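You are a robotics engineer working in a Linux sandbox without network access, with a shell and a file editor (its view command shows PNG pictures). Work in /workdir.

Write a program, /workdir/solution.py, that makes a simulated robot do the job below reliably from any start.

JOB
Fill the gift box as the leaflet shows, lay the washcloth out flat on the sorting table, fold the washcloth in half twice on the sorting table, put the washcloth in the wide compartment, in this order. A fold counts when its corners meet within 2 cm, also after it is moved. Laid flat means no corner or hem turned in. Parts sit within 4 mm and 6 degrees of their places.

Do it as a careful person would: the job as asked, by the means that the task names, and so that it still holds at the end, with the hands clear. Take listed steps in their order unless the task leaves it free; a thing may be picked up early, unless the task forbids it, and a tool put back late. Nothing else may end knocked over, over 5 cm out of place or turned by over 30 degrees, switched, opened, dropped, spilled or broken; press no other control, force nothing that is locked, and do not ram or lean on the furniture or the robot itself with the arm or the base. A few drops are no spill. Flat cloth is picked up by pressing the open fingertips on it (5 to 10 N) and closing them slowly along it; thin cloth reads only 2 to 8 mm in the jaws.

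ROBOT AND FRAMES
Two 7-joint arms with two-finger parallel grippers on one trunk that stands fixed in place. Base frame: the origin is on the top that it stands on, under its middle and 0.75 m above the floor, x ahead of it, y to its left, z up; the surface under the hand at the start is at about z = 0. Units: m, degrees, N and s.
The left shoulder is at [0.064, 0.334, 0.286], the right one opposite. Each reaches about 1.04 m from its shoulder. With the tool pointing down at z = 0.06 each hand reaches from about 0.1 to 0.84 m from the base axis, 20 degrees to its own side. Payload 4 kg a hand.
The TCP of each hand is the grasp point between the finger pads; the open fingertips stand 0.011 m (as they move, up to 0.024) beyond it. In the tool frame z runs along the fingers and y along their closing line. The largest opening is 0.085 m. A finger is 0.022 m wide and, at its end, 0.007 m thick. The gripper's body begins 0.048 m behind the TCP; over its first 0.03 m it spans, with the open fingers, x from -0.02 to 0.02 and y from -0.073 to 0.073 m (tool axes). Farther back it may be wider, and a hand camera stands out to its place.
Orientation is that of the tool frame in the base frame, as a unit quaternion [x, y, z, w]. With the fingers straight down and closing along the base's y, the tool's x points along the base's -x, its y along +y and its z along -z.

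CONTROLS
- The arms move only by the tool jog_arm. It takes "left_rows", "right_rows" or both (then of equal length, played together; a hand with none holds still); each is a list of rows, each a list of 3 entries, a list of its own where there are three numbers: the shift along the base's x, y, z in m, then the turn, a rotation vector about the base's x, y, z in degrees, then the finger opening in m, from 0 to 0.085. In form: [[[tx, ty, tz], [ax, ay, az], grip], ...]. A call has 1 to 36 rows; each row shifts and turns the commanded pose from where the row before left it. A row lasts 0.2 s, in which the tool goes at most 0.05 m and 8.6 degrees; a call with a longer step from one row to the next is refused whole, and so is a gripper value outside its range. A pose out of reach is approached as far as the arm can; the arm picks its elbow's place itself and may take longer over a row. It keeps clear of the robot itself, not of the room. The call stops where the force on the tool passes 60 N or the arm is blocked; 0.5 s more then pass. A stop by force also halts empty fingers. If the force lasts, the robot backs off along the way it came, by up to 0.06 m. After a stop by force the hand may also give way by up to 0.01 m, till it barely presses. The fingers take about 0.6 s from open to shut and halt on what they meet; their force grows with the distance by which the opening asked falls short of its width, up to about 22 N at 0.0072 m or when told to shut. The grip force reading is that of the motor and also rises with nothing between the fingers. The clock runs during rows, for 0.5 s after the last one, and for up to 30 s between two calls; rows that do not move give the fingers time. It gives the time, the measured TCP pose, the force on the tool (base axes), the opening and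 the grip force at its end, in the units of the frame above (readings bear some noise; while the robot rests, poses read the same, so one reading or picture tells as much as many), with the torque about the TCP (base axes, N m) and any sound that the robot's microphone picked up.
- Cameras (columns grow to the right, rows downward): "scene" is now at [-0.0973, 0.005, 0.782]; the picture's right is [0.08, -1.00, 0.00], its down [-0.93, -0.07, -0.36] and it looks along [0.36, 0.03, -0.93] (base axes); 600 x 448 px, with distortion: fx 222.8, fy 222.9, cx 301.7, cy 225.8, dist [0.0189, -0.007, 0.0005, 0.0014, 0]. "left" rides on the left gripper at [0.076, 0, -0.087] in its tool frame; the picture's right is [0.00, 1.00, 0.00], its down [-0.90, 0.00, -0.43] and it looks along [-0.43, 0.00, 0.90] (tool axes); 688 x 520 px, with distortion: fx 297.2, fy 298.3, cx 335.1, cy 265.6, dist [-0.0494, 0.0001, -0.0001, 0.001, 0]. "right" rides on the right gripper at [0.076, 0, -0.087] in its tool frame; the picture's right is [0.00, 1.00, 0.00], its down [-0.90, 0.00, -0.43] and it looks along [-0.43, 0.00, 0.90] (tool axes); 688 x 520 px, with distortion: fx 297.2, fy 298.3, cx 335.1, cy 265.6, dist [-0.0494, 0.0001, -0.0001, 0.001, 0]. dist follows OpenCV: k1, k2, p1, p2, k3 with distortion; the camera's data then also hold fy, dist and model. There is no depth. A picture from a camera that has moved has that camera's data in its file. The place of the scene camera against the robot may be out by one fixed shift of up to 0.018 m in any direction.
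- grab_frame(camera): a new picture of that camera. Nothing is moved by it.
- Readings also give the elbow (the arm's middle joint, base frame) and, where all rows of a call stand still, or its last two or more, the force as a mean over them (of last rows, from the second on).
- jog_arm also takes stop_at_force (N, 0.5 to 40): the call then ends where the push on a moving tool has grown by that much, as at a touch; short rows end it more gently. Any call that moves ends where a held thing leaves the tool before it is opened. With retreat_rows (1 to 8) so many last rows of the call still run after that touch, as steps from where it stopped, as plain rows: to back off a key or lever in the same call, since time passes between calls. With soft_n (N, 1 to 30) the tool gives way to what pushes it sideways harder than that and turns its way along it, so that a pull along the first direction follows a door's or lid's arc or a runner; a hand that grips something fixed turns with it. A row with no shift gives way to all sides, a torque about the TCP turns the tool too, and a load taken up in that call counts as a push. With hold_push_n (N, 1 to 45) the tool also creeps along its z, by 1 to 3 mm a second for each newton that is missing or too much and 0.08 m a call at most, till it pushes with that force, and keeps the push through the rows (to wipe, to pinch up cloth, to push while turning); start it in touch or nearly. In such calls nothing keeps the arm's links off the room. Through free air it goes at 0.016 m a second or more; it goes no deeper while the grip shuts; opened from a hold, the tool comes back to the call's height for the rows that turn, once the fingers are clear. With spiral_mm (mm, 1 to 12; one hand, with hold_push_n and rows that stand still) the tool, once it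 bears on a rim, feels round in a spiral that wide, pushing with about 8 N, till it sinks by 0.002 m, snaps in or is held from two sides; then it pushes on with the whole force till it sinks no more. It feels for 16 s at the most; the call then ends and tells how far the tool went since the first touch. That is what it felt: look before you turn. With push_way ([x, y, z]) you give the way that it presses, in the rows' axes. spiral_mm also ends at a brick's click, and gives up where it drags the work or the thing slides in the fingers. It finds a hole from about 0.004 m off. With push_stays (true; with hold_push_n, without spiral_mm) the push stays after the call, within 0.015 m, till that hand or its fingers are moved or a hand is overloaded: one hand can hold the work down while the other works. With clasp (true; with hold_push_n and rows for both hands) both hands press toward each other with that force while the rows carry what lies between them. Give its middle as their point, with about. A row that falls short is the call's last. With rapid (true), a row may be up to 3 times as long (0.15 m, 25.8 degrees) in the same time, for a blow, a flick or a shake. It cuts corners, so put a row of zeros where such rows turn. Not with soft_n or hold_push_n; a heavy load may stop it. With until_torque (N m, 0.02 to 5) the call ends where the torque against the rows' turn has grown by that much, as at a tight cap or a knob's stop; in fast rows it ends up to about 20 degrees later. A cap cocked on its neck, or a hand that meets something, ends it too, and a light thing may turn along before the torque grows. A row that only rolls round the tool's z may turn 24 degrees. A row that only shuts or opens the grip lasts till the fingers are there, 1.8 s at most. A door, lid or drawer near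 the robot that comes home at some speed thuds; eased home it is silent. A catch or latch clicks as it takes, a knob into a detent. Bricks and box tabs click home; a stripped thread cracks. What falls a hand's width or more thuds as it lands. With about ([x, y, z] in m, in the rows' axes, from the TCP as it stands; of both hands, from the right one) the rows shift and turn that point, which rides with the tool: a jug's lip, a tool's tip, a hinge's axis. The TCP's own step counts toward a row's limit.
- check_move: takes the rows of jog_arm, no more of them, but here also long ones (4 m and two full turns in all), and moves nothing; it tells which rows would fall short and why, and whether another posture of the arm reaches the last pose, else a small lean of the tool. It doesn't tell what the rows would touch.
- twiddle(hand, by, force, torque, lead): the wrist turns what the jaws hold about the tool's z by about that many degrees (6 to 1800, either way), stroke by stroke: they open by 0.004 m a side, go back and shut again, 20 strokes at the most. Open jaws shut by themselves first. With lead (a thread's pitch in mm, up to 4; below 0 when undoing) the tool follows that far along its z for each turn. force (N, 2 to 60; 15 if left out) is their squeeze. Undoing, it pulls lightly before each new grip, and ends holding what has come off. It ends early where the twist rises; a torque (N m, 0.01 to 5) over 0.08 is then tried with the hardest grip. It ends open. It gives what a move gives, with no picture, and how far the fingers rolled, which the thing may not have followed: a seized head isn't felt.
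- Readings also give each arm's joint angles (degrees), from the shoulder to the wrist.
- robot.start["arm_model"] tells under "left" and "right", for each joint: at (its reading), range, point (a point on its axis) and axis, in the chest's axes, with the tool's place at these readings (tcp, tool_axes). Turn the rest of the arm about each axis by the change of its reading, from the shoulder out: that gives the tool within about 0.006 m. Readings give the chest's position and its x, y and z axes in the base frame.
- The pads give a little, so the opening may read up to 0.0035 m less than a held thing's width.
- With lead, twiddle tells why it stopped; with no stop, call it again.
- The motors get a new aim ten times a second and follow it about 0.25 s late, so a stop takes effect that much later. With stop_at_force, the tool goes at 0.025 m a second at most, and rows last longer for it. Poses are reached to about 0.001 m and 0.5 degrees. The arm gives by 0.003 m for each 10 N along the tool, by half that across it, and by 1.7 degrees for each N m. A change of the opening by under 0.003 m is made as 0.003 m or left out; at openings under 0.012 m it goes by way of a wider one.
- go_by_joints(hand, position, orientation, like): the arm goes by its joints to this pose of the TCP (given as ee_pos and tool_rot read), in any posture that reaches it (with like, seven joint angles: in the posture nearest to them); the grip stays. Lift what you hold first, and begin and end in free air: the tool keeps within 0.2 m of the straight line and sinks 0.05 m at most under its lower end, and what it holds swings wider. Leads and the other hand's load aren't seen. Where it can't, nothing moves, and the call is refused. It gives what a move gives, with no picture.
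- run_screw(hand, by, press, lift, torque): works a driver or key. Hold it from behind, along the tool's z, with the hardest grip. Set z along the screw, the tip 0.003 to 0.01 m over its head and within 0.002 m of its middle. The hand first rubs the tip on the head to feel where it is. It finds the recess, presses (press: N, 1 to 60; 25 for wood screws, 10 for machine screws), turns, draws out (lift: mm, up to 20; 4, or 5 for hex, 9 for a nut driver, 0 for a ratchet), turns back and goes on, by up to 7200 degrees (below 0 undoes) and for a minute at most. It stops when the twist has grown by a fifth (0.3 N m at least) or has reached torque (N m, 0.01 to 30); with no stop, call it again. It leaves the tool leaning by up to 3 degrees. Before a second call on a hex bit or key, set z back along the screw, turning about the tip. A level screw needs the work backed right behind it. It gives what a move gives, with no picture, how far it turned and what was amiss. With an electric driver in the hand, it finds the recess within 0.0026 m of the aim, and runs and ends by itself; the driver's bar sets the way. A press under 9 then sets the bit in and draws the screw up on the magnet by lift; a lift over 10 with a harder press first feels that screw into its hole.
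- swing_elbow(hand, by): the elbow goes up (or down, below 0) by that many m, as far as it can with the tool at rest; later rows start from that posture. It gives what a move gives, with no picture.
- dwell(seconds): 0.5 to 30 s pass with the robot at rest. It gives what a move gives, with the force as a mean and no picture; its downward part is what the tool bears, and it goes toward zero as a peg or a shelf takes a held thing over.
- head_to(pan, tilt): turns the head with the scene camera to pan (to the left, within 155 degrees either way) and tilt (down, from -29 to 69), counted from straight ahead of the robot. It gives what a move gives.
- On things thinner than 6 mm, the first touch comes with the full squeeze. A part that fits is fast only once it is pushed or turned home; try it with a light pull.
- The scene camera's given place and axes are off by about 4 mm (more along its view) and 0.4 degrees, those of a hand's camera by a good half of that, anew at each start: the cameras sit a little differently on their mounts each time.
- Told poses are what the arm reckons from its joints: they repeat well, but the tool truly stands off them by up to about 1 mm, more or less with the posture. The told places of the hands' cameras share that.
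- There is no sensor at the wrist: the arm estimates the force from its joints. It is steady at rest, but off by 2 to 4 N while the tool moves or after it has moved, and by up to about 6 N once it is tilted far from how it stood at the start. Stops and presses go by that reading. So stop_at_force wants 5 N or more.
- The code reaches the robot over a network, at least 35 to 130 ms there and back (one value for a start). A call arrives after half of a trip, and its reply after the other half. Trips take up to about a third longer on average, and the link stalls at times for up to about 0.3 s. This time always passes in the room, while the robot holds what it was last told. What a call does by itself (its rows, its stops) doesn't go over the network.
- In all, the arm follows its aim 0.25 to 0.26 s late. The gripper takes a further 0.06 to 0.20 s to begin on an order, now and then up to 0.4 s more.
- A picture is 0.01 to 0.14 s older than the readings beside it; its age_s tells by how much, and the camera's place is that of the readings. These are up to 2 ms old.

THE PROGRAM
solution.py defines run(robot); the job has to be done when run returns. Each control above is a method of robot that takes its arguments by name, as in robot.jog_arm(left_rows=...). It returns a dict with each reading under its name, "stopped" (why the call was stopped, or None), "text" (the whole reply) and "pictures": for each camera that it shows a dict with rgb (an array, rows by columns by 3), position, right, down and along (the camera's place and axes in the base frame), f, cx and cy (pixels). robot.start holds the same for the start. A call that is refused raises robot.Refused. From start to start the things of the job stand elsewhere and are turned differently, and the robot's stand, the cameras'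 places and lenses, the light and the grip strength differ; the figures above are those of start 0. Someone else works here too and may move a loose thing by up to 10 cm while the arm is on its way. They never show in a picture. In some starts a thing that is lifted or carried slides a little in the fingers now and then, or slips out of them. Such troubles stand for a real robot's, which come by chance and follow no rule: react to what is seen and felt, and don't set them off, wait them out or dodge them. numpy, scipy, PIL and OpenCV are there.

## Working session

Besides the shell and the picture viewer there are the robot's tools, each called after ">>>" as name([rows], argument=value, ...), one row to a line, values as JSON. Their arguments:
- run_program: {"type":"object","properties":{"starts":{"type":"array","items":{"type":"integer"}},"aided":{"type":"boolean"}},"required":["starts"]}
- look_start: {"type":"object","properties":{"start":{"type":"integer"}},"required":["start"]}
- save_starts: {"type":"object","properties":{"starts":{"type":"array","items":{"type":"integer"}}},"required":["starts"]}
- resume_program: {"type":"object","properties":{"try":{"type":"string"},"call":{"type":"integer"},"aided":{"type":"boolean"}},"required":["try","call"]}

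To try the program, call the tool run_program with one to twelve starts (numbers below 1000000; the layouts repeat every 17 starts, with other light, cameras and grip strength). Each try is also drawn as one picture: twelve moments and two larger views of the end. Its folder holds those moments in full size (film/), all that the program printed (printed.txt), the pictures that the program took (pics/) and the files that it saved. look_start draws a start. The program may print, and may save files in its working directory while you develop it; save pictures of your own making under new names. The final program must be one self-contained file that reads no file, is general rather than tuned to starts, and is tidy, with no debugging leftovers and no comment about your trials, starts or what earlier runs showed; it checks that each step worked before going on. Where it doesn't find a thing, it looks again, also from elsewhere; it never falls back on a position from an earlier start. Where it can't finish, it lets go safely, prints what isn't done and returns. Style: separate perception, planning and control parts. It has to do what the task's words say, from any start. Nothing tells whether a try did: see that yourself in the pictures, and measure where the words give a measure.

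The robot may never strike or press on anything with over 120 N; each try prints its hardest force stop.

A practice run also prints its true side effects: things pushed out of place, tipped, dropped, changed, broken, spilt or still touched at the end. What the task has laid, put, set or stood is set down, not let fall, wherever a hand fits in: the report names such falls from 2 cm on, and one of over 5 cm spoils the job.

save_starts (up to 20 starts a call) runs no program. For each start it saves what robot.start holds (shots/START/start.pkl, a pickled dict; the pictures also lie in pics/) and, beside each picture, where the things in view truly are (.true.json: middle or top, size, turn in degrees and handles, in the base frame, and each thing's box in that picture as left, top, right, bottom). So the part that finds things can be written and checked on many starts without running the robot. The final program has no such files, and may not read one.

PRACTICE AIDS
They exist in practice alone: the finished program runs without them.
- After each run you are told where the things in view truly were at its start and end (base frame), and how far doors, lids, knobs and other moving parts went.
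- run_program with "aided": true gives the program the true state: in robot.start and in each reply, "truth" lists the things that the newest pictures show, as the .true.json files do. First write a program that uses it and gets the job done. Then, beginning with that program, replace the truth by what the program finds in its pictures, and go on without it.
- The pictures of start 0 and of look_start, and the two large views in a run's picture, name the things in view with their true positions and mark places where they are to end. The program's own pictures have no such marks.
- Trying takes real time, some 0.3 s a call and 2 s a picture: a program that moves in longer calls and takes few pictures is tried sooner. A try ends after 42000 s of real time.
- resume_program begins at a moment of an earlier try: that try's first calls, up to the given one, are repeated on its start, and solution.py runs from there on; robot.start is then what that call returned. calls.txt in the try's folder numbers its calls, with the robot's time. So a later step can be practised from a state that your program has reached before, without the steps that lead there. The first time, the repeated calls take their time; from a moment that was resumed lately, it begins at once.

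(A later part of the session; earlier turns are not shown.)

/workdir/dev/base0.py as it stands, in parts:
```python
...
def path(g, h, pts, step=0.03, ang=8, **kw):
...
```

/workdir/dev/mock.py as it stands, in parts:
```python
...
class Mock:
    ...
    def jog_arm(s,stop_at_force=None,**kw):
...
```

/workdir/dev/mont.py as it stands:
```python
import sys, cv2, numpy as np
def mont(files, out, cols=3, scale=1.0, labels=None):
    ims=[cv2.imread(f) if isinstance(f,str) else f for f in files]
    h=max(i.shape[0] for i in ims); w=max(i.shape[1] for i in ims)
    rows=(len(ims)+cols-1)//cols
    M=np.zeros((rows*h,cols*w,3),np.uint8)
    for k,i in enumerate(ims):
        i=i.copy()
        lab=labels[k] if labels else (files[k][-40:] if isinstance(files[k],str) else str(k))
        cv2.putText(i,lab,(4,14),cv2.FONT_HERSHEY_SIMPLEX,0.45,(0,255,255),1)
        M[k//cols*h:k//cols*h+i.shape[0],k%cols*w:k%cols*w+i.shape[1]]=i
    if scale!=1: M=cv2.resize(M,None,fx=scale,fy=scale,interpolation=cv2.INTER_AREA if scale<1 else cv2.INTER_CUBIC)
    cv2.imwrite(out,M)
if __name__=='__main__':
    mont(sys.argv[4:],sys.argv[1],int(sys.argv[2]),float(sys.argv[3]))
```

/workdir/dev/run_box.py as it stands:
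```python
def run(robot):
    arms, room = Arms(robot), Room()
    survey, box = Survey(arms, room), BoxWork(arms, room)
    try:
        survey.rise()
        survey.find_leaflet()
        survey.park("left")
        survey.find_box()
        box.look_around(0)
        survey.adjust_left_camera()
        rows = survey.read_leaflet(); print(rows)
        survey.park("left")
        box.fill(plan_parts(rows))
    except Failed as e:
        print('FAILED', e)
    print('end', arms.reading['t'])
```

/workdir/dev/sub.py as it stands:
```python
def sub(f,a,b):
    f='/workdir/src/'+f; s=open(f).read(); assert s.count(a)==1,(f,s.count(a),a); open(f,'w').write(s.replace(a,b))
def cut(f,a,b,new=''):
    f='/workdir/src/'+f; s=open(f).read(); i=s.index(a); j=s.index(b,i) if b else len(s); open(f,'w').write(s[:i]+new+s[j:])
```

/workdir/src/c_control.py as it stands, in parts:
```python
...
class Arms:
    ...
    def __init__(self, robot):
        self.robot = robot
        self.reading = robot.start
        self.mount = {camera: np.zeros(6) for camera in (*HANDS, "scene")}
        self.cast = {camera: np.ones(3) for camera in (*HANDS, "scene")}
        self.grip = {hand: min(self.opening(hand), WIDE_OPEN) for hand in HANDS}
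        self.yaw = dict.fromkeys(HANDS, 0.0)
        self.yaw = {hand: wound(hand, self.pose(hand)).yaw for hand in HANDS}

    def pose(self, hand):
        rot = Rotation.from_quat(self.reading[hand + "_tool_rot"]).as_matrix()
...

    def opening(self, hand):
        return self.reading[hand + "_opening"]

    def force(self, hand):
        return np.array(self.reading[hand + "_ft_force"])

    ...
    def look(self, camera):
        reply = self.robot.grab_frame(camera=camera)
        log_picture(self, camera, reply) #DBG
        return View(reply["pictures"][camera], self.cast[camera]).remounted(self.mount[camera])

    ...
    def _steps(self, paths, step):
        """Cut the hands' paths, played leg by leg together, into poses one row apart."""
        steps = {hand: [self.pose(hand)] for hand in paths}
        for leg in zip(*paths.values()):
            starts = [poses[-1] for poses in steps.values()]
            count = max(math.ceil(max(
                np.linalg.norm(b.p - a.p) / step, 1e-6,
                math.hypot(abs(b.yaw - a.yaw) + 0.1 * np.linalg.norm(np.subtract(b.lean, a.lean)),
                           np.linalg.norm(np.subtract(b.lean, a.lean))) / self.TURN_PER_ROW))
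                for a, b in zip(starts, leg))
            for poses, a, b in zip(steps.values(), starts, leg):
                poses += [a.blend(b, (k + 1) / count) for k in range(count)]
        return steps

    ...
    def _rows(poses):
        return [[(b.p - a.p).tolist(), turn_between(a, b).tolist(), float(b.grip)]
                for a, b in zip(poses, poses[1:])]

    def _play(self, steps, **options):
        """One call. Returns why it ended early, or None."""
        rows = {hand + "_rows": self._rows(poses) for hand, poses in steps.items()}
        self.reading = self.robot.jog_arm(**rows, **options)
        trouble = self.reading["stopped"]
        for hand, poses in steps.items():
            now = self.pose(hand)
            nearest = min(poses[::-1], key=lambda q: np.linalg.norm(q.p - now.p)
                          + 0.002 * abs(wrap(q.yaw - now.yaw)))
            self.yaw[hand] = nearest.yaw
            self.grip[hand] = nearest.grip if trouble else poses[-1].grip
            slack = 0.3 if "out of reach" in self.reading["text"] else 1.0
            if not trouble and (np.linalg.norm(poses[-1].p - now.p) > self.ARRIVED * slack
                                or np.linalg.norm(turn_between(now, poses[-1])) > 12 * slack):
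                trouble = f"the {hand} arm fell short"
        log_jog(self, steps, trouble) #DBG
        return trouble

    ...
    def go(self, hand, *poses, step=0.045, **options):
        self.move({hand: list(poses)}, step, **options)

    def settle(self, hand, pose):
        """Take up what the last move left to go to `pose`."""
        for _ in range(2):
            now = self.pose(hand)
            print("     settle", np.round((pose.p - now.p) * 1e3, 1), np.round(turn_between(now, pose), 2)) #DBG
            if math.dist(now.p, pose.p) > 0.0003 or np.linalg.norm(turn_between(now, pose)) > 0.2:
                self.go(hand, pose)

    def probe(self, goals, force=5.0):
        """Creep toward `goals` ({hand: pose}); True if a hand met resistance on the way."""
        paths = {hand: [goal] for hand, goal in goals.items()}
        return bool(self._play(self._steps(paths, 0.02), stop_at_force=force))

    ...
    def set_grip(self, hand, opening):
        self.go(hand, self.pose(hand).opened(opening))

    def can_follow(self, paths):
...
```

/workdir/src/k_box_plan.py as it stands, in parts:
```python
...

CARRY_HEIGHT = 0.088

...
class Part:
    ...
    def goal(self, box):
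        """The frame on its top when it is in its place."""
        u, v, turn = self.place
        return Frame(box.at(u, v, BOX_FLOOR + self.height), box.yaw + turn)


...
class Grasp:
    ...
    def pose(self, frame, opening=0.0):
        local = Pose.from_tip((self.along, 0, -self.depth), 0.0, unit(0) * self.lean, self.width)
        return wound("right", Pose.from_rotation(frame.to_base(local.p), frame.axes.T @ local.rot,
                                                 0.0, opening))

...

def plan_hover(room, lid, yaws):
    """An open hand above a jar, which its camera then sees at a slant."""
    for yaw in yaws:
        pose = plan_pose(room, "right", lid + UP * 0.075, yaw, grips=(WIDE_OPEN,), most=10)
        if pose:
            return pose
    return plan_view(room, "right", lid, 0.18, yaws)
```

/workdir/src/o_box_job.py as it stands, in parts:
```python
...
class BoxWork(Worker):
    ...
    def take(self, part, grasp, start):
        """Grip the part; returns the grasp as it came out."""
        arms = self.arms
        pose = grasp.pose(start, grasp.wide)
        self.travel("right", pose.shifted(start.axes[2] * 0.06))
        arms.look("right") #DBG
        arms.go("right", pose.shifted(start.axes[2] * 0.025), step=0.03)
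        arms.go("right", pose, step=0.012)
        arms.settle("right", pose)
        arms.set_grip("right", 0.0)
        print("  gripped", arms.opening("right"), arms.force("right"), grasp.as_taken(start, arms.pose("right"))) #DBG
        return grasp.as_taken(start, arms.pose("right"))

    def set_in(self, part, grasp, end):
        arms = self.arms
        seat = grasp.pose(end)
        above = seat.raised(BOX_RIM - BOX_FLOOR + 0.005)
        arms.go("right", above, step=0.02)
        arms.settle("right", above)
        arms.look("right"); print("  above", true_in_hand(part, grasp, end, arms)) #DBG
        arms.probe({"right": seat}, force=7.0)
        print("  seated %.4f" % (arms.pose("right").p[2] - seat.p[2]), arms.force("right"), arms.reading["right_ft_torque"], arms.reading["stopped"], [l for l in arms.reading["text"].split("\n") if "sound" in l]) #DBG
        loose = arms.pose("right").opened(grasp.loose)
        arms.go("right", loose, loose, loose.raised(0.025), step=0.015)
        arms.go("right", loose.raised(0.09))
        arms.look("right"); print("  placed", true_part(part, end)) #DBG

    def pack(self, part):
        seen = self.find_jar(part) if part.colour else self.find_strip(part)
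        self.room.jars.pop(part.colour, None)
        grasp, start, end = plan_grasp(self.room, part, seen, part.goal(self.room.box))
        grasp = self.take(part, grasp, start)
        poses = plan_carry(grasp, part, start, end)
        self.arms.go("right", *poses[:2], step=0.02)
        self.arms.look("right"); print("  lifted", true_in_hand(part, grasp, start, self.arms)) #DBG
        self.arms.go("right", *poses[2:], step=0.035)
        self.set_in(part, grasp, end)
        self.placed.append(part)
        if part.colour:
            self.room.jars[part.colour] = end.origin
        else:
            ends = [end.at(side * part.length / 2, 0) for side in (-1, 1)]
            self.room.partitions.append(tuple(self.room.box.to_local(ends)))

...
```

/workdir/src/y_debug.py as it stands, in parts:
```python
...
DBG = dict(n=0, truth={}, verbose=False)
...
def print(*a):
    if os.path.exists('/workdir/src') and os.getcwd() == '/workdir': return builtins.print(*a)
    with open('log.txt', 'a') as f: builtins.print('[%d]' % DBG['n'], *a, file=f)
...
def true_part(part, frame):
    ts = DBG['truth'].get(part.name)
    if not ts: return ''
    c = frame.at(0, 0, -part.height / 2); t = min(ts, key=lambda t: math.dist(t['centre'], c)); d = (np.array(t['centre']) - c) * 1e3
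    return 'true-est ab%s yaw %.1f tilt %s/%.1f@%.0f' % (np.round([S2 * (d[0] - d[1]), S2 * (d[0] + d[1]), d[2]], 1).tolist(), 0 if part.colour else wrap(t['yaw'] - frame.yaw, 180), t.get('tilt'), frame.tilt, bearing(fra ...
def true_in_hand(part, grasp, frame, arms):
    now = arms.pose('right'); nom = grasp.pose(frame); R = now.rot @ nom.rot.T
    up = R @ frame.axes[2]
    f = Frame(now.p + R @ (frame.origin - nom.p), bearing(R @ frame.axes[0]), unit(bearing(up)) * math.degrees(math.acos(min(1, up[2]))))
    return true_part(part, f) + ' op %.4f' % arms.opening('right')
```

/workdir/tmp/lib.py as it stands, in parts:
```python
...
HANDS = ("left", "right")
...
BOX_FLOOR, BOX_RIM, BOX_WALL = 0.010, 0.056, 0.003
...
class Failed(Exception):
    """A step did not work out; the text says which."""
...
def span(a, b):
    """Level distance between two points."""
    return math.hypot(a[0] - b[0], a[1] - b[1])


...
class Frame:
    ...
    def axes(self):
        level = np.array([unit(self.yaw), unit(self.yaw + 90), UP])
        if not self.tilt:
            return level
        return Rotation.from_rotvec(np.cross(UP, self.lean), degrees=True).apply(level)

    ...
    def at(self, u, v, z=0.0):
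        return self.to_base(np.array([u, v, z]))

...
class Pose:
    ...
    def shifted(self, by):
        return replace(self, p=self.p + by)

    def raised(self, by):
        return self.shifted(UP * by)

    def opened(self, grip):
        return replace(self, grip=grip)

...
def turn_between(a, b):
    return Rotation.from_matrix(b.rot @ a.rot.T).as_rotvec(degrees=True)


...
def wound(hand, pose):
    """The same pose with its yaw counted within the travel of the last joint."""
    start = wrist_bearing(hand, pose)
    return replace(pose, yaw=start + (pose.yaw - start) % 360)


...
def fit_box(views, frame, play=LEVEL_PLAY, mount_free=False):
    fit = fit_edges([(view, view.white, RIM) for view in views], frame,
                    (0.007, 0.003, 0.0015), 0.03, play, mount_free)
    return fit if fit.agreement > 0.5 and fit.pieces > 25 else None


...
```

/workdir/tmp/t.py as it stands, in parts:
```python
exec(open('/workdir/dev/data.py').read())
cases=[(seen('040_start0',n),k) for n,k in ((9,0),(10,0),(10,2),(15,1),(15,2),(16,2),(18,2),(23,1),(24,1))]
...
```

```bash
cd /workdir && d=$(ls -d runs/* | tail -1); cat $d/log.txt | cut -c1-330
```

```text
[0] [-0.025, 0.025, -0.025] [0, 0, 8] 4 [-0.1, 0.7, 0.2] [0.0, 0.0, 0.16]
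[0]          [0.2, 0.3, 0.2] [0.08, 0.14, -0.09]
[0]          [0.2, 0.3, 0.3] [0.08, 0.14, -0.09]
[0] [0, 0, -0.012] [0, 0, 0] 3 [-0.3, 0.1, 0.3] [0.08, 0.14, -0.09]
[0]          [-0.1, 0.0, 0.7] [0.08, 0.14, -0.09]
[0]          [-0.1, 0.0, 0.7] [0.08, 0.14, -0.09]
[0] [-0.03, 0.02, 0] [0, 0, -8] 3 [-0.5, -0.2, -0.2] [-0.1, -0.24, 0.02]
[0]          [-0.2, -0.4, -0.3] [0.01, -0.11, 0.14]
[0]          [-0.2, -0.4, -0.2] [0.01, -0.11, 0.14]
[0] [0, 0, 0.02] [0, 0, 0] 1 [-0.5, 0.1, 0.3] [-0.1, -0.24, 0.14]
[0]          [-0.5, 0.1, 0.3] [0.01, -0.11, 0.14]
[0]          [-0.5, 0.1, 0.4] [0.01, -0.11, 0.14]
[0] [0, 0, -0.02] [0, 0, 0] 1 [-0.4, 0.1, 0.3] [0.01, -0.11, 0.14]
[0]          [-0.1, 0.0, 0.2] [0.01, -0.11, 0.14]
[0]          [-0.1, 0.0, 0.3] [0.01, -0.11, 0.14]
[0] [0.001, 0, 0] [0, 0, 0] 1 [0.1, -0.1, 0.5] [0.01, -0.11, 0.14]
[0]          [-0.0, -0.1, 0.4] [0.01, -0.11, 0.14]
[0]          [-0.0, -0.1, 0.4] [0.01, -0.11, 0.14]
[0] [-0.0005, 0, 0] [0, 0, 0] 1 [0.5, -0.1, 0.4] [0.01, -0.11, 0.14]
[0]          [0.4, -0.1, 0.4] [0.01, -0.11, 0.14]
[0]          [0.5, -0.1, 0.4] [0.01, -0.11, 0.14]
[0] [0, 0.001, 0] [0, 0, 0] 1 [0.2, -0.2, 0.3] [0.01, -0.11, 0.14]
[0]          [0.3, -0.3, 0.4] [0.01, -0.11, 0.14]
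[0]          [0.3, -0.3, 0.4] [0.01, -0.11, 0.14]
[0] [0, 0, 0] [0.3, 0, 0] 1 [0.3, -0.3, 0.4] [-0.29, -0.11, 0.14]
[0]          [0.3, -0.3, 0.4] [-0.29, -0.11, 0.14]
[0]          [0.3, -0.3, 0.4] [-0.29, -0.11, 0.14]
[0] [0.03, -0.02, 0] [0, 0, 8] 3 [0.5, 0.4, -0.4] [-0.09, 0.05, 0.16]
[0]          [0.4, 0.5, -0.2] [-0.05, -0.06, -0.06]
[0]          [0.4, 0.5, -0.2] [-0.05, -0.06, -0.06]
[0] [0, 0, -0.01] [0, 0, 0] 2 [-0.1, 0.1, -0.1] [-0.05, -0.06, -0.06]
[0]          [-0.2, 0.2, -0.0] [-0.05, -0.06, -0.06]
[0]          [-0.3, 0.2, -0.1] [-0.05, -0.06, -0.06]
[0] t: 45.0
left_ee_pos: [0.458, -0.041, 0.3791]
left_tool_rot: [-0.001, 1.0, 0.0, 0.001]
left_ft_force: [1.6, 1.5, -0.8]
left_ft_torque: [-0.32, 0.16, -0.26]
left_opening: 0.0852
left_grip_force: 0.1
left_joint angles: [41.9, 33.8, -2.5, 46.6, 1.4, 99.5, 136.2]
left_elbow: [0.2381, 0.1781, 0.636]
right_ee_pos: [0.3095, -0.4958, 0.1411]
right_tool_rot: [-0.275, 0.961, 0.002, 0.0]
right_ft_force: [1.0, 0.3, 1.0]
right_ft_torque: [-0.05, 0.23, 0.02]
right_opening: 0.0852
right_grip_force: 0.0
right_joint angles: [-22.8, 13.9, 13.5, 127.2, -5.4, 39.6, -107.9]
right_elbow: [0.152, -0.375, 0.6939]
right joints allow a turn about the tool's z of: [150.0, -360.0]
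chest position: [0.0001, 0.0001, 0.2858]
chest axes: [[1.0, 0.0, 0.0], [0.0, 1.0, 0.0], [0.0, 0.0, 1.0]]
head pan, tilt: [4.5, 68.8]
[0] ['stopped', 'text', 't', 'left_ee_pos', 'left_tool_rot', 'left_ft_force', 'left_ft_torque', 'left_opening', 'left_grip_force', 'left_joint angles', 'left_elbow', 'right_ee_pos', 'right_tool_rot', 'right_ft_force', 'right_ft_torque', 'right_opening', 'right_grip_force', 'right_joint angles', 'right_elbow', "right joints allow
```

```bash
cd /workdir && cat > tmp/ed.py <<'E'
import sys; sys.path.insert(0,'/workdir/dev')
from sub import *
sub('c_control.py','''        self.yaw = {hand: wound(hand, self.pose(hand)).yaw for hand in HANDS}
''','''        self.yaw = {hand: wound(hand, self.pose(hand)).yaw for hand in HANDS}
        self.aim = {hand: self.pose(hand) for hand in HANDS}
''')
sub('c_control.py','''    def opening(self, hand):''','''    def commanded(self, hand):
        """Where the next rows start: the last aim, unless the hand is plainly somewhere else."""
        aim, now = self.aim[hand], self.pose(hand)
        near = math.dist(aim.p, now.p) < 0.0012 and np.linalg.norm(turn_between(aim, now)) < 0.7
        return aim.opened(now.grip) if near else now

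    def opening(self, hand):''')
sub('c_control.py','steps = {hand: [self.pose(hand)] for hand in paths}','steps = {hand: [self.commanded(hand)] for hand in paths}')
sub('c_control.py','''            self.yaw[hand] = nearest.yaw
''','''            self.yaw[hand] = nearest.yaw
            self.aim[hand] = self.pose(hand) if trouble else poses[-1]
''')
cut('c_control.py','    def settle(','    def probe(')
sub('c_control.py','''        self.go(hand, self.pose(hand).opened(opening))
''','''        self.go(hand, self.commanded(hand).opened(opening))

    def feel_in(self, hand, force=8.0, width=3.0):
        """Press down and feel around, `width` mm wide, for the way in."""
        self.reading = self.robot.jog_arm(**{hand + "_rows": self._rows([self.pose(hand)] * 4)},
                                          hold_push_n=force, spiral_mm=width, push_way=[0, 0, -1])
        print("   feel", [l[:260] for l in self.reading["text"].split("\\n") if not l.startswith(("left", "right", "chest", "head"))]) #DBG
''')
sub('k_box_plan.py','CARRY_HEIGHT = 0.088','CARRY_HEIGHT = 0.094')
sub('k_box_plan.py','def plan_hover','''def plan_entry(grasp, part, end):
    """Poses that bring the part's foot under the rim. A strip has hardly any room at its ends,
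    so one end dips in first and goes up to its wall before the other follows."""
    rise = BOX_RIM - BOX_FLOOR
    if part.colour:
        return [grasp.pose(end).raised(rise + 0.004)]
    half, dip = part.length / 2, 0.007
    marks = [(0.003, 0.004, dip), (0.003, -0.0035, dip), (-0.0008, -0.0035, dip), (-0.0008, -0.004, 0)]
    frames = [end.moved((along + (rise + z) * 0, 0, rise + z + high / 2), 0,
                        -math.degrees(high / part.length)) for along, z, high in marks]
    frames = [frame.moved((part.height * math.radians(frame.tilt) * -1, 0, 0)) for frame in frames]
    return [grasp.pose(frame) for frame in frames] + [grasp.pose(end).raised(rise - 0.008)]


def plan_hover''')
sub('k_box_plan.py','''    half, dip = part.length / 2, 0.007
    marks = [(0.003, 0.004, dip), (0.003, -0.0035, dip), (-0.0008, -0.0035, dip), (-0.0008, -0.004, 0)]
    frames = [end.moved((along + (rise + z) * 0, 0, rise + z + high / 2), 0,
                        -math.degrees(high / part.length)) for along, z, high in marks]
    frames = [frame.moved((part.height * math.radians(frame.tilt) * -1, 0, 0)) for frame in frames]
    return [grasp.pose(frame) for frame in frames] + [grasp.pose(end).raised(rise - 0.008)]
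''','''    corner, pitch = np.array([-part.length / 2, 0, -part.height]), -math.degrees(0.008 / part.length)
    marks = [(0.003, 0.004, pitch), (0.003, -0.004, pitch), (-0.0008, -0.004, pitch),
             (-0.0008, -0.0045, 0), (0.0, -0.009, 0)]
    return [grasp.pose(end.moved(corner + [along, 0, rise + z], 0, pitch).moved(-corner))
            for along, z, pitch in marks]
''')
sub('o_box_job.py','''        arms.go("right", pose.shifted(start.axes[2] * 0.025), step=0.03)
        arms.go("right", pose, step=0.012)
        arms.settle("right", pose)
''','''        arms.go("right", *(pose.shifted(start.axes[2] * by) for by in (0.035, 0.02, 0.008, 0)))
''')
cut('o_box_job.py','    def set_in(','    def pack(','''    def follow_box(self, view):
        """The box may have been moved; returns by how much its middle has."""
        fit = fit_box([view], self.room.box)
        if fit is None:
            raise Failed("the box is not where it was")
        moved = span(fit.frame.origin, self.room.box.origin)
        print("  box", np.round((fit.frame.origin - self.room.box.origin) * 1e3, 1), "%.2f" % (fit.frame.yaw - self.room.box.yaw), fit.pieces) #DBG
        self.room.box = fit.frame
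        return moved

    def set_in(self, part, grasp, end):
        arms = self.arms
        turn = round((end.yaw - part.goal(self.room.box).yaw) / 15) * 15
        self.follow_box(arms.look("right")); print("  above", true_in_hand(part, grasp, end, arms)) #DBG
        end = part.goal(self.room.box).moved((0, 0, 0), turn)
        seat = grasp.pose(end)
        entry = plan_entry(grasp, part, end)
        arms.go("right", entry[0].raised(0.008), *(pose for pose in entry for _ in range(2)), step=0.02)
        arms.look("right"); print("  entered", true_in_hand(part, grasp, end, arms)) #DBG
        arms.probe({"right": seat}, force=7.0)
        print("  seated %.4f" % (arms.pose("right").p[2] - seat.p[2]), arms.force("right"), (arms.reading["stopped"] or "")[:60], [l for l in arms.reading["text"].split("\\n") if "sound" in l]) #DBG
        if arms.pose("right").p[2] - seat.p[2] > 0.003:
            arms.look("right"); print("  stuck", true_in_hand(part, grasp, end, arms)) #DBG
            arms.feel_in("right")
            print("  felt %.4f" % (arms.pose("right").p[2] - seat.p[2])) #DBG
        arms.look("right"); print("  down", true_in_hand(part, grasp, end, arms)) #DBG
        loose = arms.commanded("right").opened(grasp.loose)
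        arms.go("right", loose, loose.raised(0.01), loose.raised(0.025), loose.raised(0.09))
        arms.look("right"); print("  placed", true_part(part, end)) #DBG
        if min(math.dist(t["centre"], end.at(0, 0, -part.height / 2)) for t in DBG["truth"][part.name]) > 0.008: raise Failed("misplaced") #DBG

''')
sub('o_box_job.py','''        self.arms.go("right", *poses[:2], step=0.02)
''','''        self.arms.go("right", *poses[:2], step=0.025)
''')
sub('y_debug.py',"    return true_part(part, f) + ' op %.4f' % arms.opening('right')","""    pickle.dump((part.name, part.length, part.colour, f.origin, f.yaw, f.lean, grasp.along), open('h%03d.pkl' % DBG['n'], 'wb'))
    return true_part(part, f) + ' op %.4f' % arms.opening('right')""")
sub('y_debug.py',"'true-est ab%s yaw %.1f tilt %s/%.1f@%.0f'","'%s y%.1f t%s/%.1f@%.0f'")
E
python3 tmp/ed.py; python3 dev/build.py dev/run_box.py
```

```text
(no output)
```

>>> run_program(starts=[0,3], aided=true)

```text
start 0: the program ran to its end; ended at 238 s after 162 calls; force stops 0; side effects: none; picture: runs/043_start0/film.png
truly, at the start (base frame, m): long strip middle [0.566, -0.481, 0.028], turned -45.0 degrees; short strip middle [0.495, -0.552, 0.028], turned -45.0 degrees; short strip middle [0.53, -0.516, 0.028], turned -45.0 degrees; pink jar middle [0.453, -0.598, 0.04], turned -7.0 degrees; yellow jar middle [0.417, -0.744, 0.037], turned 25.0 degrees; green jar middle [0.4, -0.544, 0.04], turned -32.0 degrees; purple jar middle [0.346, -0.598, 0.04], turned -107.0 degrees; orange jar middle [0.539, -0.68, 0.037], turned 95.0 degrees; blue jar middle [0.4, -0.651, 0.04], turned -82.0 degrees; washcloth middle [0.089, -0.157, 0.021], its own corners [[0.121, -0.195, 0.003], [0.082, -0.085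, 0.005], [0.023, -0.172, 0.03], [0.092, -0.267, 0.003]], 28% lying open; sorting table top [0.362, -0.189, 0.0], turned -45.0 degrees; wide compartment top [0.365, -0.381, 0.01], turned -45.0 degrees; gift leaflet middle [0.389, -0.051, 0.133], turned -35.0 degrees; gift board middle [0.407, -0.499, 0.01], turned -45.0 degrees; gift box middle [0.327, -0.419, 0.031], turned -45.0 degrees; teal t-shirt middle [0.606, -0.788, 0.037], its own corners (two of the hem, then the upper outer ends) [[0.662, -0.845, 0.002], [0.602, -0.801, 0.001], [0.638, -0.688, 0.001], [0.586, -0.885, 0.001]], the middle of its top edge [0.556, -0.72, 0.005], 19% lying open
truly, at the end (base frame, m): long strip middle [0.268, -0.48, 0.03], turned -45.0 degrees; short strip middle [0.289, -0.5, 0.03], turned -136.0 degrees; short strip middle [0.247, -0.459, 0.03], turned -135.0 degrees; pink jar middle [0.246, -0.421, 0.044], turned -8.0 degrees; yellow jar middle [0.285, -0.462, 0.044], turned 24.0 degrees; green jar middle [0.326, -0.502, 0.044], turned -33.0 degrees; purple jar middle [0.208, -0.458, 0.044], turned -108.0 degrees; orange jar middle [0.359, -0.566, 0.04], turned 123.0 degrees; blue jar middle [0.4, -0.651, 0.04], turned -83.0 degrees; washcloth middle [0.089, -0.157, 0.021], its own corners [[0.121, -0.195, 0.003], [0.082, -0.085, 0.005], [0.023, -0.172, 0.03], [0.092, -0.267, 0.003]], 28% lying open; sorting table top [0.362, -0.189, 0.0], turned -45.0 degrees; wide compartment top [0.367, -0.38, 0.01], turned -45.0 degrees; gift box middle [0.329, -0.418, 0.031], turned -45.0 degrees; gift board middle [0.407, -0.498, 0.01], turned -45.0 degrees; gift leaflet middle [0.389, -0.051, 0.133], turned -35.0 degrees; teal t-shirt middle [0.606, -0.788, 0.037], its own corners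 (two of the hem, then the upper outer ends) [[0.662, -0.845, 0.002], [0.602, -0.801, 0.001], [0.638, -0.688, 0.001], [0.586, -0.885, 0.001]], the middle of its top edge [0.556, -0.72, 0.005], 19% lying open
truly, parts that move: right drawer of the table slides from 0 (shut) to 310 (open) mm: 0 at the start, 0 to 0 on the way, 0 at the end

start 3: the program ran to its end; ended at 301 s after 191 calls; force stops 0; side effects: none; picture: runs/043_start3/film.png
truly, at the start (base frame, m): long strip middle [0.495, -0.481, 0.028], turned -45.0 degrees; short strip middle [0.424, -0.551, 0.028], turned -45.0 degrees; short strip middle [0.46, -0.516, 0.028], turned -45.0 degrees; pink jar middle [0.383, -0.597, 0.04], turned -7.0 degrees; yellow jar middle [0.367, -0.757, 0.038], turned -60.0 degrees; green jar middle [0.33, -0.544, 0.04], turned -32.0 degrees; purple jar middle [0.276, -0.598, 0.04], turned -107.0 degrees; orange jar middle [0.436, -0.65, 0.04], turned 18.0 degrees; blue jar middle [0.329, -0.651, 0.04], turned -82.0 degrees; washcloth middle [-0.035, -0.178, 0.021], its own corners [[0.001, -0.212, 0.003], [-0.044, -0.108, 0.005], [-0.097, -0.195, 0.03], [-0.029, -0.287, 0.003]], 28% lying open; sorting table top [0.292, -0.189, 0.0], turned -45.0 degrees; wide compartment top [0.295, -0.381, 0.01], turned -45.0 degrees; gift leaflet middle [0.433, -0.083, 0.133], turned -54.0 degrees; teal t-shirt middle [0.536, -0.788, 0.037], its own corners (two of the hem, then the upper outer ends) [[0.592, -0.845, 0.002], [0.532, -0.801, 0.001], [0.567, -0.688, 0.001], [0.515, -0.885, 0.001]], the middle of its top edge [0.486, -0.72, 0.005], 19% lying open; gift board middle [0.336, -0.498, 0.01], turned -45.0 degrees; gift box middle [0.257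, -0.419, 0.031], turned -45.0 degrees
truly, at the end (base frame, m): long strip middle [0.194, -0.483, 0.03], turned -44.0 degrees; short strip middle [0.173, -0.463, 0.03], turned -134.0 degrees; short strip middle [0.215, -0.504, 0.03], turned 46.0 degrees; pink jar middle [0.17, -0.424, 0.043], turned -7.0 degrees; yellow jar middle [0.21, -0.464, 0.043], turned -60.0 degrees; green jar middle [0.254, -0.503, 0.043], turned -49.0 degrees; purple jar middle [0.136, -0.46, 0.043], turned -109.0 degrees; orange jar middle [0.174, -0.502, 0.043], turned 18.0 degrees; blue jar middle [0.217, -0.543, 0.043], turned -82.0 degrees; washcloth middle [-0.035, -0.178, 0.021], its own corners [[0.001, -0.212, 0.003], [-0.044, -0.108, 0.005], [-0.097, -0.195, 0.03], [-0.029, -0.287, 0.003]], 28% lying open; sorting table top [0.292, -0.189, 0.0], turned -45.0 degrees; wide compartment top [0.292, -0.382, 0.01], turned -44.0 degrees; gift box middle [0.255, -0.42, 0.031], turned -44.0 degrees; gift board middle [0.334, -0.499, 0.01], turned -45.0 degrees; gift leaflet middle [0.433, -0.083, 0.133], turned -54.0 degrees; teal t-shirt middle [0.536, -0.788, 0.037], its own corners (two of the hem, then the upper outer ends) [[0.592, -0.845, 0.002], [0.532, -0.801, 0.001], [0.567, -0.688, 0.001], [0.515, -0.885, 0.001]], the middle of its top edge [0.486, -0.72, 0.005], 19% lying open
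truly, parts that move: right drawer of the table slides from 0 (shut) to 310 (open) mm: 0 at the start, 0 to 0 on the way, 0 at the end
```

```bash
cd /workdir; for d in $(ls -d runs/* | tail -2); do echo $d; cat $d/log.txt | sed 's/np.float64//g; s/\([0-9]\.[0-9]\{4\}\)[0-9]*/\1/g' | grep -v "rough\|gripped\|entered\|lifted"| cut -c1-330; done
```

```text
runs/043_start0
[5] box [0.529, -0.065, 0.0] -45.2832 0.9897 [-0.0013  0.0015  0.0028  0.0022  0.0027  0.0034]
[8] [['pink', 'yellow', 'green'], ['purple', 'orange', 'blue']]
[8] long strip t 37.8
[10]   fine [-0.7, 0.3, 0.0] y0.3 t0/0.0@45 27
[10]   grasp long strip Grasp(along=0.0, depth=0.016, lean=0, width=0.003) yaws 135 135 room 0.0120 0.0243
[13]   box [0.3 0.2 0. ] 0.01 77
[13]   above [-1.6, 0.8, -0.5] y-0.5 t0/0.3@-88 op 0.0029
[14]   seated 0.0001 [0.  0.9 2.6]  []
[15]   down [-0.8, 0.3, -0.1] y0.2 t0/0.3@-108 op 0.0029
[16]   placed [-1.0, 0.9, -0.0] y0.3 t0/0.0@45
[16] short strip t 60.1
[18]   fine [-1.3, -0.1, 0.0] y0.2 t0/0.0@45 20
[18]   grasp short strip Grasp(along=0.02, depth=0.0152, lean=-4, width=0.003) yaws 135 45 room 0.0120 0.0073
[21]   box [ 0.7 -0.5  0. ] -0.07 58
[21]   above [-0.1, 0.8, -0.1] y0.5 t0/0.3@216 op 0.0029
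[22]   seated 0.0176 [1.6 2.1 2.1] stopped in row 2 (right hand): the force on the tool changed []
[23]   stuck [-0.1, 0.7, 0.5] y0.4 t0/0.4@-102 op 0.0029
[23]    feel ['t: 86.4', 'the right tool went since the first touch: [-0.0001, 0.0002, -0.0167]', 'stopped in row 3 (right hand): it sank and bears again, or is held from two sides; the commanded pose is now the measured one']
[23]   felt -0.0001
[24]   down [-0.3, 1.4, 0.1] y0.4 t0/0.2@-127 op 0.0029
[25]   placed [-1.0, 2.0, -0.0] y0.3 t0/0.0@45
[25] short strip t 88.3
[27]   fine [-0.9, -0.1, 0.0] y0.3 t0/0.0@45 20
[27]   grasp short strip Grasp(along=0.02, depth=0.016, lean=0, width=0.003) yaws 135 45 room 0.0058 0.0073
[30]   box [0.4 0.9 0. ] -0.04 61
[30]   above [0.2, 1.2, 0.2] y-0.0 t0/0.0@180 op 0.0029
[31]   seated -0.0001 [1.9 2.9 4.1]  []
[32]   down [0.5, 1.3, 0.1] y-0.5 t0/0.2@-28 op 0.0029
[33]   placed [0.8, 1.4, -0.0] y0.4 t0/0.0@45
[33] pink jar t 112.2
[34]   lid [-1.3, 0.6, -1.4] y0.0 t0/2.7@-135 24
[35]   lid [-0.2, -1.4, 0.7] y0.0 t0/3.6@-87 46
[35]   grasp pink jar Grasp(along=0.0, depth=0.0144, lean=-8, width=0.037) yaws 270 270 room 0.0120 0.0081
[38]   box [-0.1  0.4  0. ] -0.02 81
[38]   above [-0.2, 0.3, 0.1] y0.0 t0/0.1@173 op 0.0376
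[39]   seated 0.0002 [1.3 0.3 3.6] stopped in row 3 (right hand): the force on the tool changed []
[40]   down [-0.3, -0.1, 0.3] y0.0 t0/0.1@173 op 0.0376
[41]   placed [0.5, 0.0, 0.5] y0.0 t0/0.0@45
[41] yellow jar t 136.3
[42]   lid [-2.1, 2.1, -2.1] y0.0 t12/11.1@-101 20
[43]   lid [-1.8, -0.2, -0.6] y0.0 t12/13.1@-98 43
[43]   grasp yellow jar Grasp(along=0.0, depth=0.016, lean=0, width=0.037) yaws 45 45 room 0.0120 0.0062
[46]   box [ 0.7 -0.3  0. ] 0.03 77
[46]   above [-1.1, -1.0, -1.0] y0.0 t3/0.1@32 op 0.0379
[47]   seated 0.0011 [-0.5 -0.6  2.5] stopped in row 3 (right hand): the force on the tool changed []
[48]   down [-1.1, -0.8, -0.6] y0.0 t2/0.3@26 op 0.0379
[49]   placed [-1.2, -1.2, 0.5] y0.0 t0/0.0@45
[49] green jar t 164.8
[50]   lid None 43
[52]   lid [-3.3, 2.9, -3.0] y0.0 t0/5.5@180 22
[53]   lid [-0.8, 0.7, 0.8] y0.0 t0/0.7@178 38
[53]   grasp green jar Grasp(along=0.0, depth=0.016, lean=0, width=0.037) yaws 315 315 room 0.0120 0.0057
[56]   box [0.  0.6 0. ] 0.00 79
[56]   above [-0.9, 0.3, 0.4] y0.0 t0/0.2@104 op 0.0372
[57]   seated -0.0003 [ 1.4 -0.1  1.7]  []
[58]   down [-1.3, 0.1, 0.8] y0.0 t0/0.1@90 op 0.0372
[59]   placed [-1.0, -0.6, 0.5] y0.0 t0/0.0@45
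[59] purple jar t 191.8
[60]   lid [-1.9, 0.9, -1.0] y0.0 t0/3.6@196 23
[61]   lid [-0.2, -1.4, 1.1] y0.0 t0/3.1@-103 45
[61]   grasp purple jar Grasp(along=0.0, depth=0.0137, lean=-12, width=0.037) yaws 15 15 room 0.0120 0.0090
[64]   box [-0.2 -1.   0. ] 0.07 28
[64]   above [-0.0, 0.0, 0.9] y0.0 t0/0.2@-67 op 0.0372
[65]   seated 0.0019 [2.  0.8 3.3] stopped in row 3 (right hand): the force on the tool changed []
[66]   down [0.5, 0.2, -1.4] y0.0 t0/0.2@-30 op 0.0372
[67]   placed [-0.2, -0.1, 0.5] y0.0 t0/0.0@45
[67] orange jar t 220.9
[68]   lid [-3.1, -0.8, -0.1] y0.0 t14/11.9@-19 20
[69]   lid [-1.3, 1.3, -0.7] y0.0 t14/15.5@6 34
[69]   grasp orange jar Grasp(along=0.0, depth=0.016, lean=0, width=0.037) yaws 225 225 room 0.0120 0.0072
[71]    jog right t 238.2 [0.593, -0.163, 0.166] goal [0.529, -0.177, 0.166] yaw 225/225 F [1.4 1.2 1. ] op 0.0 stopped in row 10 (right hand): the held thing left the tool; the commanded pose is now the measured one
[71] FAILED stopped in row 10 (right hand): the held thing left the tool; the commanded pose is now the measured one
[71] end 238.2
runs/043_start3
[5] box [0.478, -0.115, 0.0] -45.1353 0.9974 [-0.0023  -0.0020   0.0032   -0.0003 -0.0017    0.0061]
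[8] [['pink', 'yellow', 'green'], ['purple', 'orange', 'blue']]
[8] long strip t 35.6
[10]   fine [-0.7, -1.2, 0.0] y0.1 t0/0.0@45 26
[10]   grasp long strip Grasp(along=0.0, depth=0.0144, lean=8, width=0.003) yaws 135 135 room 0.0120 0.0238
[13]   box [ 0.3 -0.1  0. ] -0.02 70
[13]   above [-1.1, 0.2, 0.2] y-0.4 t0/0.2@43 op 0.0029
[14]   seated 0.0006 [ 0.8  0.2 -0.1]  []
[15]   down [-0.9, -0.7, 0.4] y0.0 t0/0.2@36 op 0.0029
[16]   placed [-1.7, -1.5, -0.0] y0.2 t0/0.0@45
[16] short strip t 55.3
[18]   fine [-0.7, -0.4, 0.0] y0.3 t0/0.0@45 20
[18]   grasp short strip Grasp(along=-0.02, depth=0.0108, lean=28, width=0.003) yaws 135 45 room 0.0070 0.0082
[21]   box [-1.1 -0.1  0. ] -0.26 86
[21]   above [-0.1, -0.4, 0.4] y0.3 t1/0.5@-9 op 0.0029
[22]   seated 0.0166 [0.2 0.8 1.1] stopped in row 2 (right hand): the force on the tool changed []
[23]   stuck [-0.1, -1.0, 0.3] y-0.5 t0/0.3@-67 op 0.0029
[23]    feel ['t: 95.3', 'the right tool went since the first touch: [0.001, -0.0042, -0.0008]']
[23]   felt -0.0014
[24]   down [-0.1, -1.5, 1.3] y0.0 t1/0.5@-20 op 0.0029
[25]   placed [2.2, -3.0, -0.0] y1.4 t0/0.0@45
[25] short strip t 97.1
[27]   fine [-0.6, -0.5, 0.0] y-0.2 t0/0.0@45 20
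[27]   grasp short strip Grasp(along=0.026, depth=0.0144, lean=-8, width=0.003) yaws 135 225 room 0.0120 0.0114
[30]   box [-1.5 -1.4  0. ] 1.21 70
[30]   above [-0.1, -0.2, 0.5] y-0.3 t0/0.3@81 op 0.0029
[31]   seated -0.0001 [1.2 1.8 0.3]  []
[32]   down [-0.3, 0.1, 0.1] y-0.3 t0/0.1@184 op 0.0029
[33]   placed [0.5, 0.3, -0.0] y0.2 t0/0.0@45
[33] pink jar t 122.5
[34]   lid [-1.0, -0.4, -0.6] y0.0 t0/2.1@-127 23
[35]   lid [0.1, -2.1, 0.8] y0.0 t0/3.1@-85 45
[35]   grasp pink jar Grasp(along=0.0, depth=0.0122, lean=-20, width=0.037) yaws 271 271 room 0.0120 0.0110
[38]   box [-0.5 -0.   0. ] 0.04 77
[38]   above [0.1, -0.4, -0.2] y0.0 t0/0.1@55 op 0.0376
[39]   seated -0.0005 [ 0.3  0.6 -0.1]  []
[40]   down [0.0, -0.3, 1.0] y0.0 t0/0.1@46 op 0.0376
[41]   placed [-0.8, -0.0, 0.5] y0.0 t0/0.0@45
[41] yellow jar t 148.2
[42]   lid [-3.8, 5.6, -3.5] y0.0 t16/9.9@-121 20
[43]   lid [-1.5, -0.5, -1.0] y0.0 t16/16.5@-93 44
[43]   grasp yellow jar Grasp(along=0.0, depth=0.0144, lean=-8, width=0.037) yaws 272 271 room 0.0120 0.0081
[46]   box [0.3 0.4 0. ] -0.03 85
[46]   above [-0.5, -0.2, -1.1] y0.0 t2/0.1@48 op 0.0381
[47]   seated 0.0014 [-0.8  1.2  1.1] stopped in row 3 (right hand): the force on the tool changed []
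[48]   down [-0.4, -0.7, -0.9] y0.0 t2/0.1@82 op 0.0381
[49]   placed [-0.9, -0.7, 0.5] y0.0 t0/0.0@45
[49] green jar t 177.9
[50]   lid [-2.8, 0.8, -1.6] y0.0 t0/4.6@190 23
[51]   lid [-1.2, -0.8, 0.1] y0.0 t0/2.7@-132 45
[51]   grasp green jar Grasp(along=0.0, depth=0.016, lean=0, width=0.037) yaws -14 -29 room 0.0120 0.0057
[54]   box [0.5 0.1 0. ] 0.12 78
[54]   above [0.3, -0.8, -0.5] y0.0 t0/0.2@24 op 0.0376
[55]   seated 0.0003 [0.1 1.4 0.9] stopped in row 3 (right hand): the force on the tool changed []
[56]   down [0.4, -0.1, 0.2] y0.0 t0/0.2@24 op 0.0376
[57]   placed [-0.8, 0.8, 0.5] y0.0 t0/0.0@45
[57] purple jar t 204.9
[58]   lid [-3.5, 1.4, -2.9] y0.0 t0/4.0@200 23
[59]   lid [-0.6, -2.9, 0.3] y0.0 t0/6.1@-82 35
[59]   grasp purple jar Grasp(along=0.0, depth=0.0129, lean=-16, width=0.037) yaws 271 271 room 0.0120 0.0057
[62]   box [-0.6 -0.4  0. ] -0.11 75
[62]   above [0.1, -2.1, 0.2] y0.0 t6/0.2@52 op 0.0384
[63]   seated 0.0431 [1.5 1.5 1.3] stopped in row 1 (right hand): the force on the tool changed []
[64]   stuck [0.3, -3.0, 0.4] y0.0 t7/0.3@50 op 0.0384
[64]    feel ['t: 235.9', 'the right tool went since the first touch: [0.0024, 0.0007, -0.0438]', 'stopped in row 3 (right hand): it sank and bears again, or is held from two sides; the commanded pose is now the measured one']
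[64]   felt -0.0008
[65]   down [1.0, -3.6, 0.1] y0.0 t2/7.6@-57 op 0.0384
[66]   placed [-0.2, 3.7, -0.5] y0.0 t0/0.0@45
[66] orange jar t 237.9
[67]   lid [-3.1, -3.6, 1.5] y0.0 t0/8.1@-133 21
[68]   lid [-1.9, 2.0, -0.6] y0.0 t0/5.7@129 38
[70]   lid [-0.3, -0.7, 1.9] y0.0 t0/1.3@77 22
[71]   lid [-1.9, 1.5, -0.9] y0.0 t0/4.5@140 37
[71]   grasp orange jar Grasp(along=0.0, depth=0.0144, lean=-8, width=0.037) yaws 271 271 room 0.0120 0.0057
[74]   box [0.1 0.  0. ] -0.02 72
[74]   above [-0.3, 0.5, -0.2] y0.0 t0/0.1@-79 op 0.0376
[75]   seated 0.0007 [1.7 2.2 1.2] stopped in row 3 (right hand): the force on the tool changed []
[76]   down [-0.9, 0.0, -0.2] y0.0 t0/0.1@7 op 0.0376
[77]   placed [-1.2, -0.1, -0.5] y0.0 t0/0.0@45
[77] blue jar t 275.0
[78]   lid [-2.1, 0.9, -2.1] y0.0 t0/2.6@201 22
[79]   lid [-1.9, -1.0, -0.0] y0.0 t0/3.5@223 45
[79]   grasp blue jar Grasp(along=0.0, depth=0.016, lean=0, width=0.037) yaws 1 1 room 0.0120 0.0057
[82]   box [0.5 0.1 0. ] 0.10 57
[82]   above [-0.2, 0.6, 0.3] y0.0 t0/0.1@136 op 0.0376
[83]   seated 0.0003 [0.5 1.2 0.8] stopped in row 3 (right hand): the force on the tool changed []
[84]   down [-0.2, -0.0, 0.2] y0.0 t0/0.0@-44 op 0.0376
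[85]   placed [0.3, -0.0, -0.5] y0.0 t0/0.0@45
[85] end 301.4
```

```bash
cd /workdir && cat tmp/e7.py tmp/e8.py tmp/pre.py; grep -n "gripped\|lifted" runs/043_start0/log.txt | tail -2 | sed 's/np.float64//g' | cut -c1-200;  python3 dev/mont.py tmp/m.jpg 3 0.7 runs/043_start0/v050.png runs/043_start0/v071.png runs/043_start3/v068.png runs/043_start3/v021.png runs/043_start3/v022.png runs/043_start3/v085.png
```

```text
def setup(robot, leaf=([0.411, -0.028, 0], -39), box=(0.528, -0.065)):
    arms = Arms(robot); room = Room(); note_truth(robot.start)
    room.leaflet = Frame(np.array(leaf[0]) - unit(leaf[1] + 90) * 0.0965, leaf[1]); room.box = Frame(P(*box), -45)
    w = ClothWork(arms, room); w.lane, w.spread = plan_lane(room), plan_spread(room); w.strip = plan_strip(room, w.spread)
    return arms, room, w
def view(w, target=None, height=0.25):
    w.park('right'); o = w.survey('left', w.strip.at(0, 0.06) if target is None else target, height, (45, 225, 135))
    print('  rect', np.round(cloth_frame(o, w.spread.yaw)[1], 4), [ab(c.point)[:2] for c in o.corners], fold_report()); return o
def snap(arms, what):
    arms.look('left'); print(what, arms.reading['t'], ab(arms.pose('left').tip), 'op', arms.opening('left'), 'F', arms.force('left'), true_cloth())
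def run(robot):
    arms, room, w = setup(robot)
    try:
        o = view(w, w.strip.at(0.05, 0.06), 0.24)
        pad, sides = cloth_frame(o, w.strip.yaw)
        pad = Frame(P(0.272, 0.022), -45 - 5)
        pinch = Pinch(pad.at(-0.068, -0.015), pad.yaw, pad.yaw + 90, unit(pad.yaw) * 20, 0.035, 0.05)
        print('clear', room.clearance(pinch.pose(0.05, 0.005)), in_reach('left', pinch.pose(0.05)))
        poses = plan_stow(room, pad, pinch)
        print([(ab(q.tip), np.round(q.lean).tolist()) for q in poses], arms.can_follow({'left': poses}))
        arms.go('left', *plan_route(room, arms.pose('left'), pinch.pose(0.05, 0.05)))
        arms.probe({'left': pinch.pose(0.05, -0.005)}); snap(arms, 'touch')
        arms.press('left', [pinch.pose(g) for g in [*np.linspace(0.05, 0.022, 5), 0, 0]], 8); snap(arms, 'shut')
        for k in (0, 2, 4, 5, 7):
            pass
        arms.go('left', *poses[:1], step=0.02); snap(arms, 'lift')
        arms.go('left', *poses[1:3], step=0.02); snap(arms, 'up')
        arms.go('left', *poses[3:5], step=0.025); snap(arms, 'in')
        arms.go('left', *poses[5:], step=0.015); snap(arms, 'down')
        w.let_go('left', opening=0.04); snap(arms, 'free')
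        w.travel('left', plan_view(room, 'left', room.box.at(0, 0.05), 0.22, (45, 135, 225))); snap(arms, 'view'); print(fold_report())
    except Failed as e: print('FAILED', e)

def setup(robot, leaf=([0.411, -0.028, 0], -39), box=(0.528, -0.065)):
    arms = Arms(robot); room = Room(); note_truth(robot.start)
    room.leaflet = Frame(np.array(leaf[0]) - unit(leaf[1] + 90) * 0.0965, leaf[1]); room.box = Frame(P(*box), -45)
    w = ClothWork(arms, room); w.lane, w.spread = plan_lane(room), plan_spread(room); w.strip = plan_strip(room, w.spread)
    return arms, room, w
def view(w, target=None, height=0.25):
    w.park('right'); o = w.survey('left', w.strip.at(0, 0.06) if target is None else target, height, (45, 225, 135))
    print('  rect', np.round(cloth_frame(o, w.spread.yaw)[1], 4), [ab(c.point)[:2] for c in o.corners], fold_report()); return o
def snap(arms, what):
    arms.look('left'); print(what, arms.reading['t'], ab(arms.pose('left').tip), 'op', arms.opening('left'), 'F', arms.force('left'), true_cloth())
def run(robot):
    arms, room, w = setup(robot)
    try:
        o = w.survey('left', w.spread.origin); print(true_cloth())
        c, _ = cloth_frame(o, w.spread.yaw)
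        q = wound('left', Pose.from_tip(c.at(-0.03, 0, 0.03), c.yaw + 180, grip=0.085))
        print('clear', room.clearance(q.raised(-0.025).shifted(-0.03 * unit(c.yaw))))
        w.travel('left', q); arms.probe({'left': q.raised(-0.04)}); snap(arms, 'touch')
        arms.press('left', [q.shifted(-unit(c.yaw) * d) for d in np.linspace(0, 0.03, 7)] , 5); snap(arms, 'slid')
        w.let_go('left', opening=0.085)
        o = w.survey('left', w.spread.origin); print(true_cloth(), flat_corners(o) is not None)
        w.fold_first(o); o = view(w)
        w.fold_second(o, lean=0.0, inset=0.028); o = view(w, w.strip.at(0.04, 0.06), 0.24)
    except Failed as e: print('FAILED', e)

def setup(robot, leaf=([0.411, -0.028, 0], -39), box=(0.528, -0.065)):
    arms = Arms(robot); room = Room(); note_truth(robot.start)
    room.leaflet = Frame(np.array(leaf[0]) - unit(leaf[1] + 90) * 0.0965, leaf[1]); room.box = Frame(P(*box), -45)
    w = ClothWork(arms, room); w.lane, w.spread = plan_lane(room), plan_spread(room); w.strip = plan_strip(room, w.spread)
    return arms, room, w
def view(w, target=None, height=0.25):
    w.park('right'); o = w.survey('left', w.strip.at(0, 0.06) if target is None else target, height, (45, 225, 135))
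    print('  rect', np.round(cloth_frame(o, w.spread.yaw)[1], 4), [ab(c.point)[:2] for c in o.corners], fold_report()); return o
95:[70]   gripped 0.0376 [1.7 0.4 1.9] Grasp(along=(-0.000463526136734626), depth=(0.016106215554341025), lean=0.014857970310362347, width=0.037)
96:[71]   lifted [0.2, 1.2, -0.1] y0.0 t2/0.2@-111 op 0.0376
```

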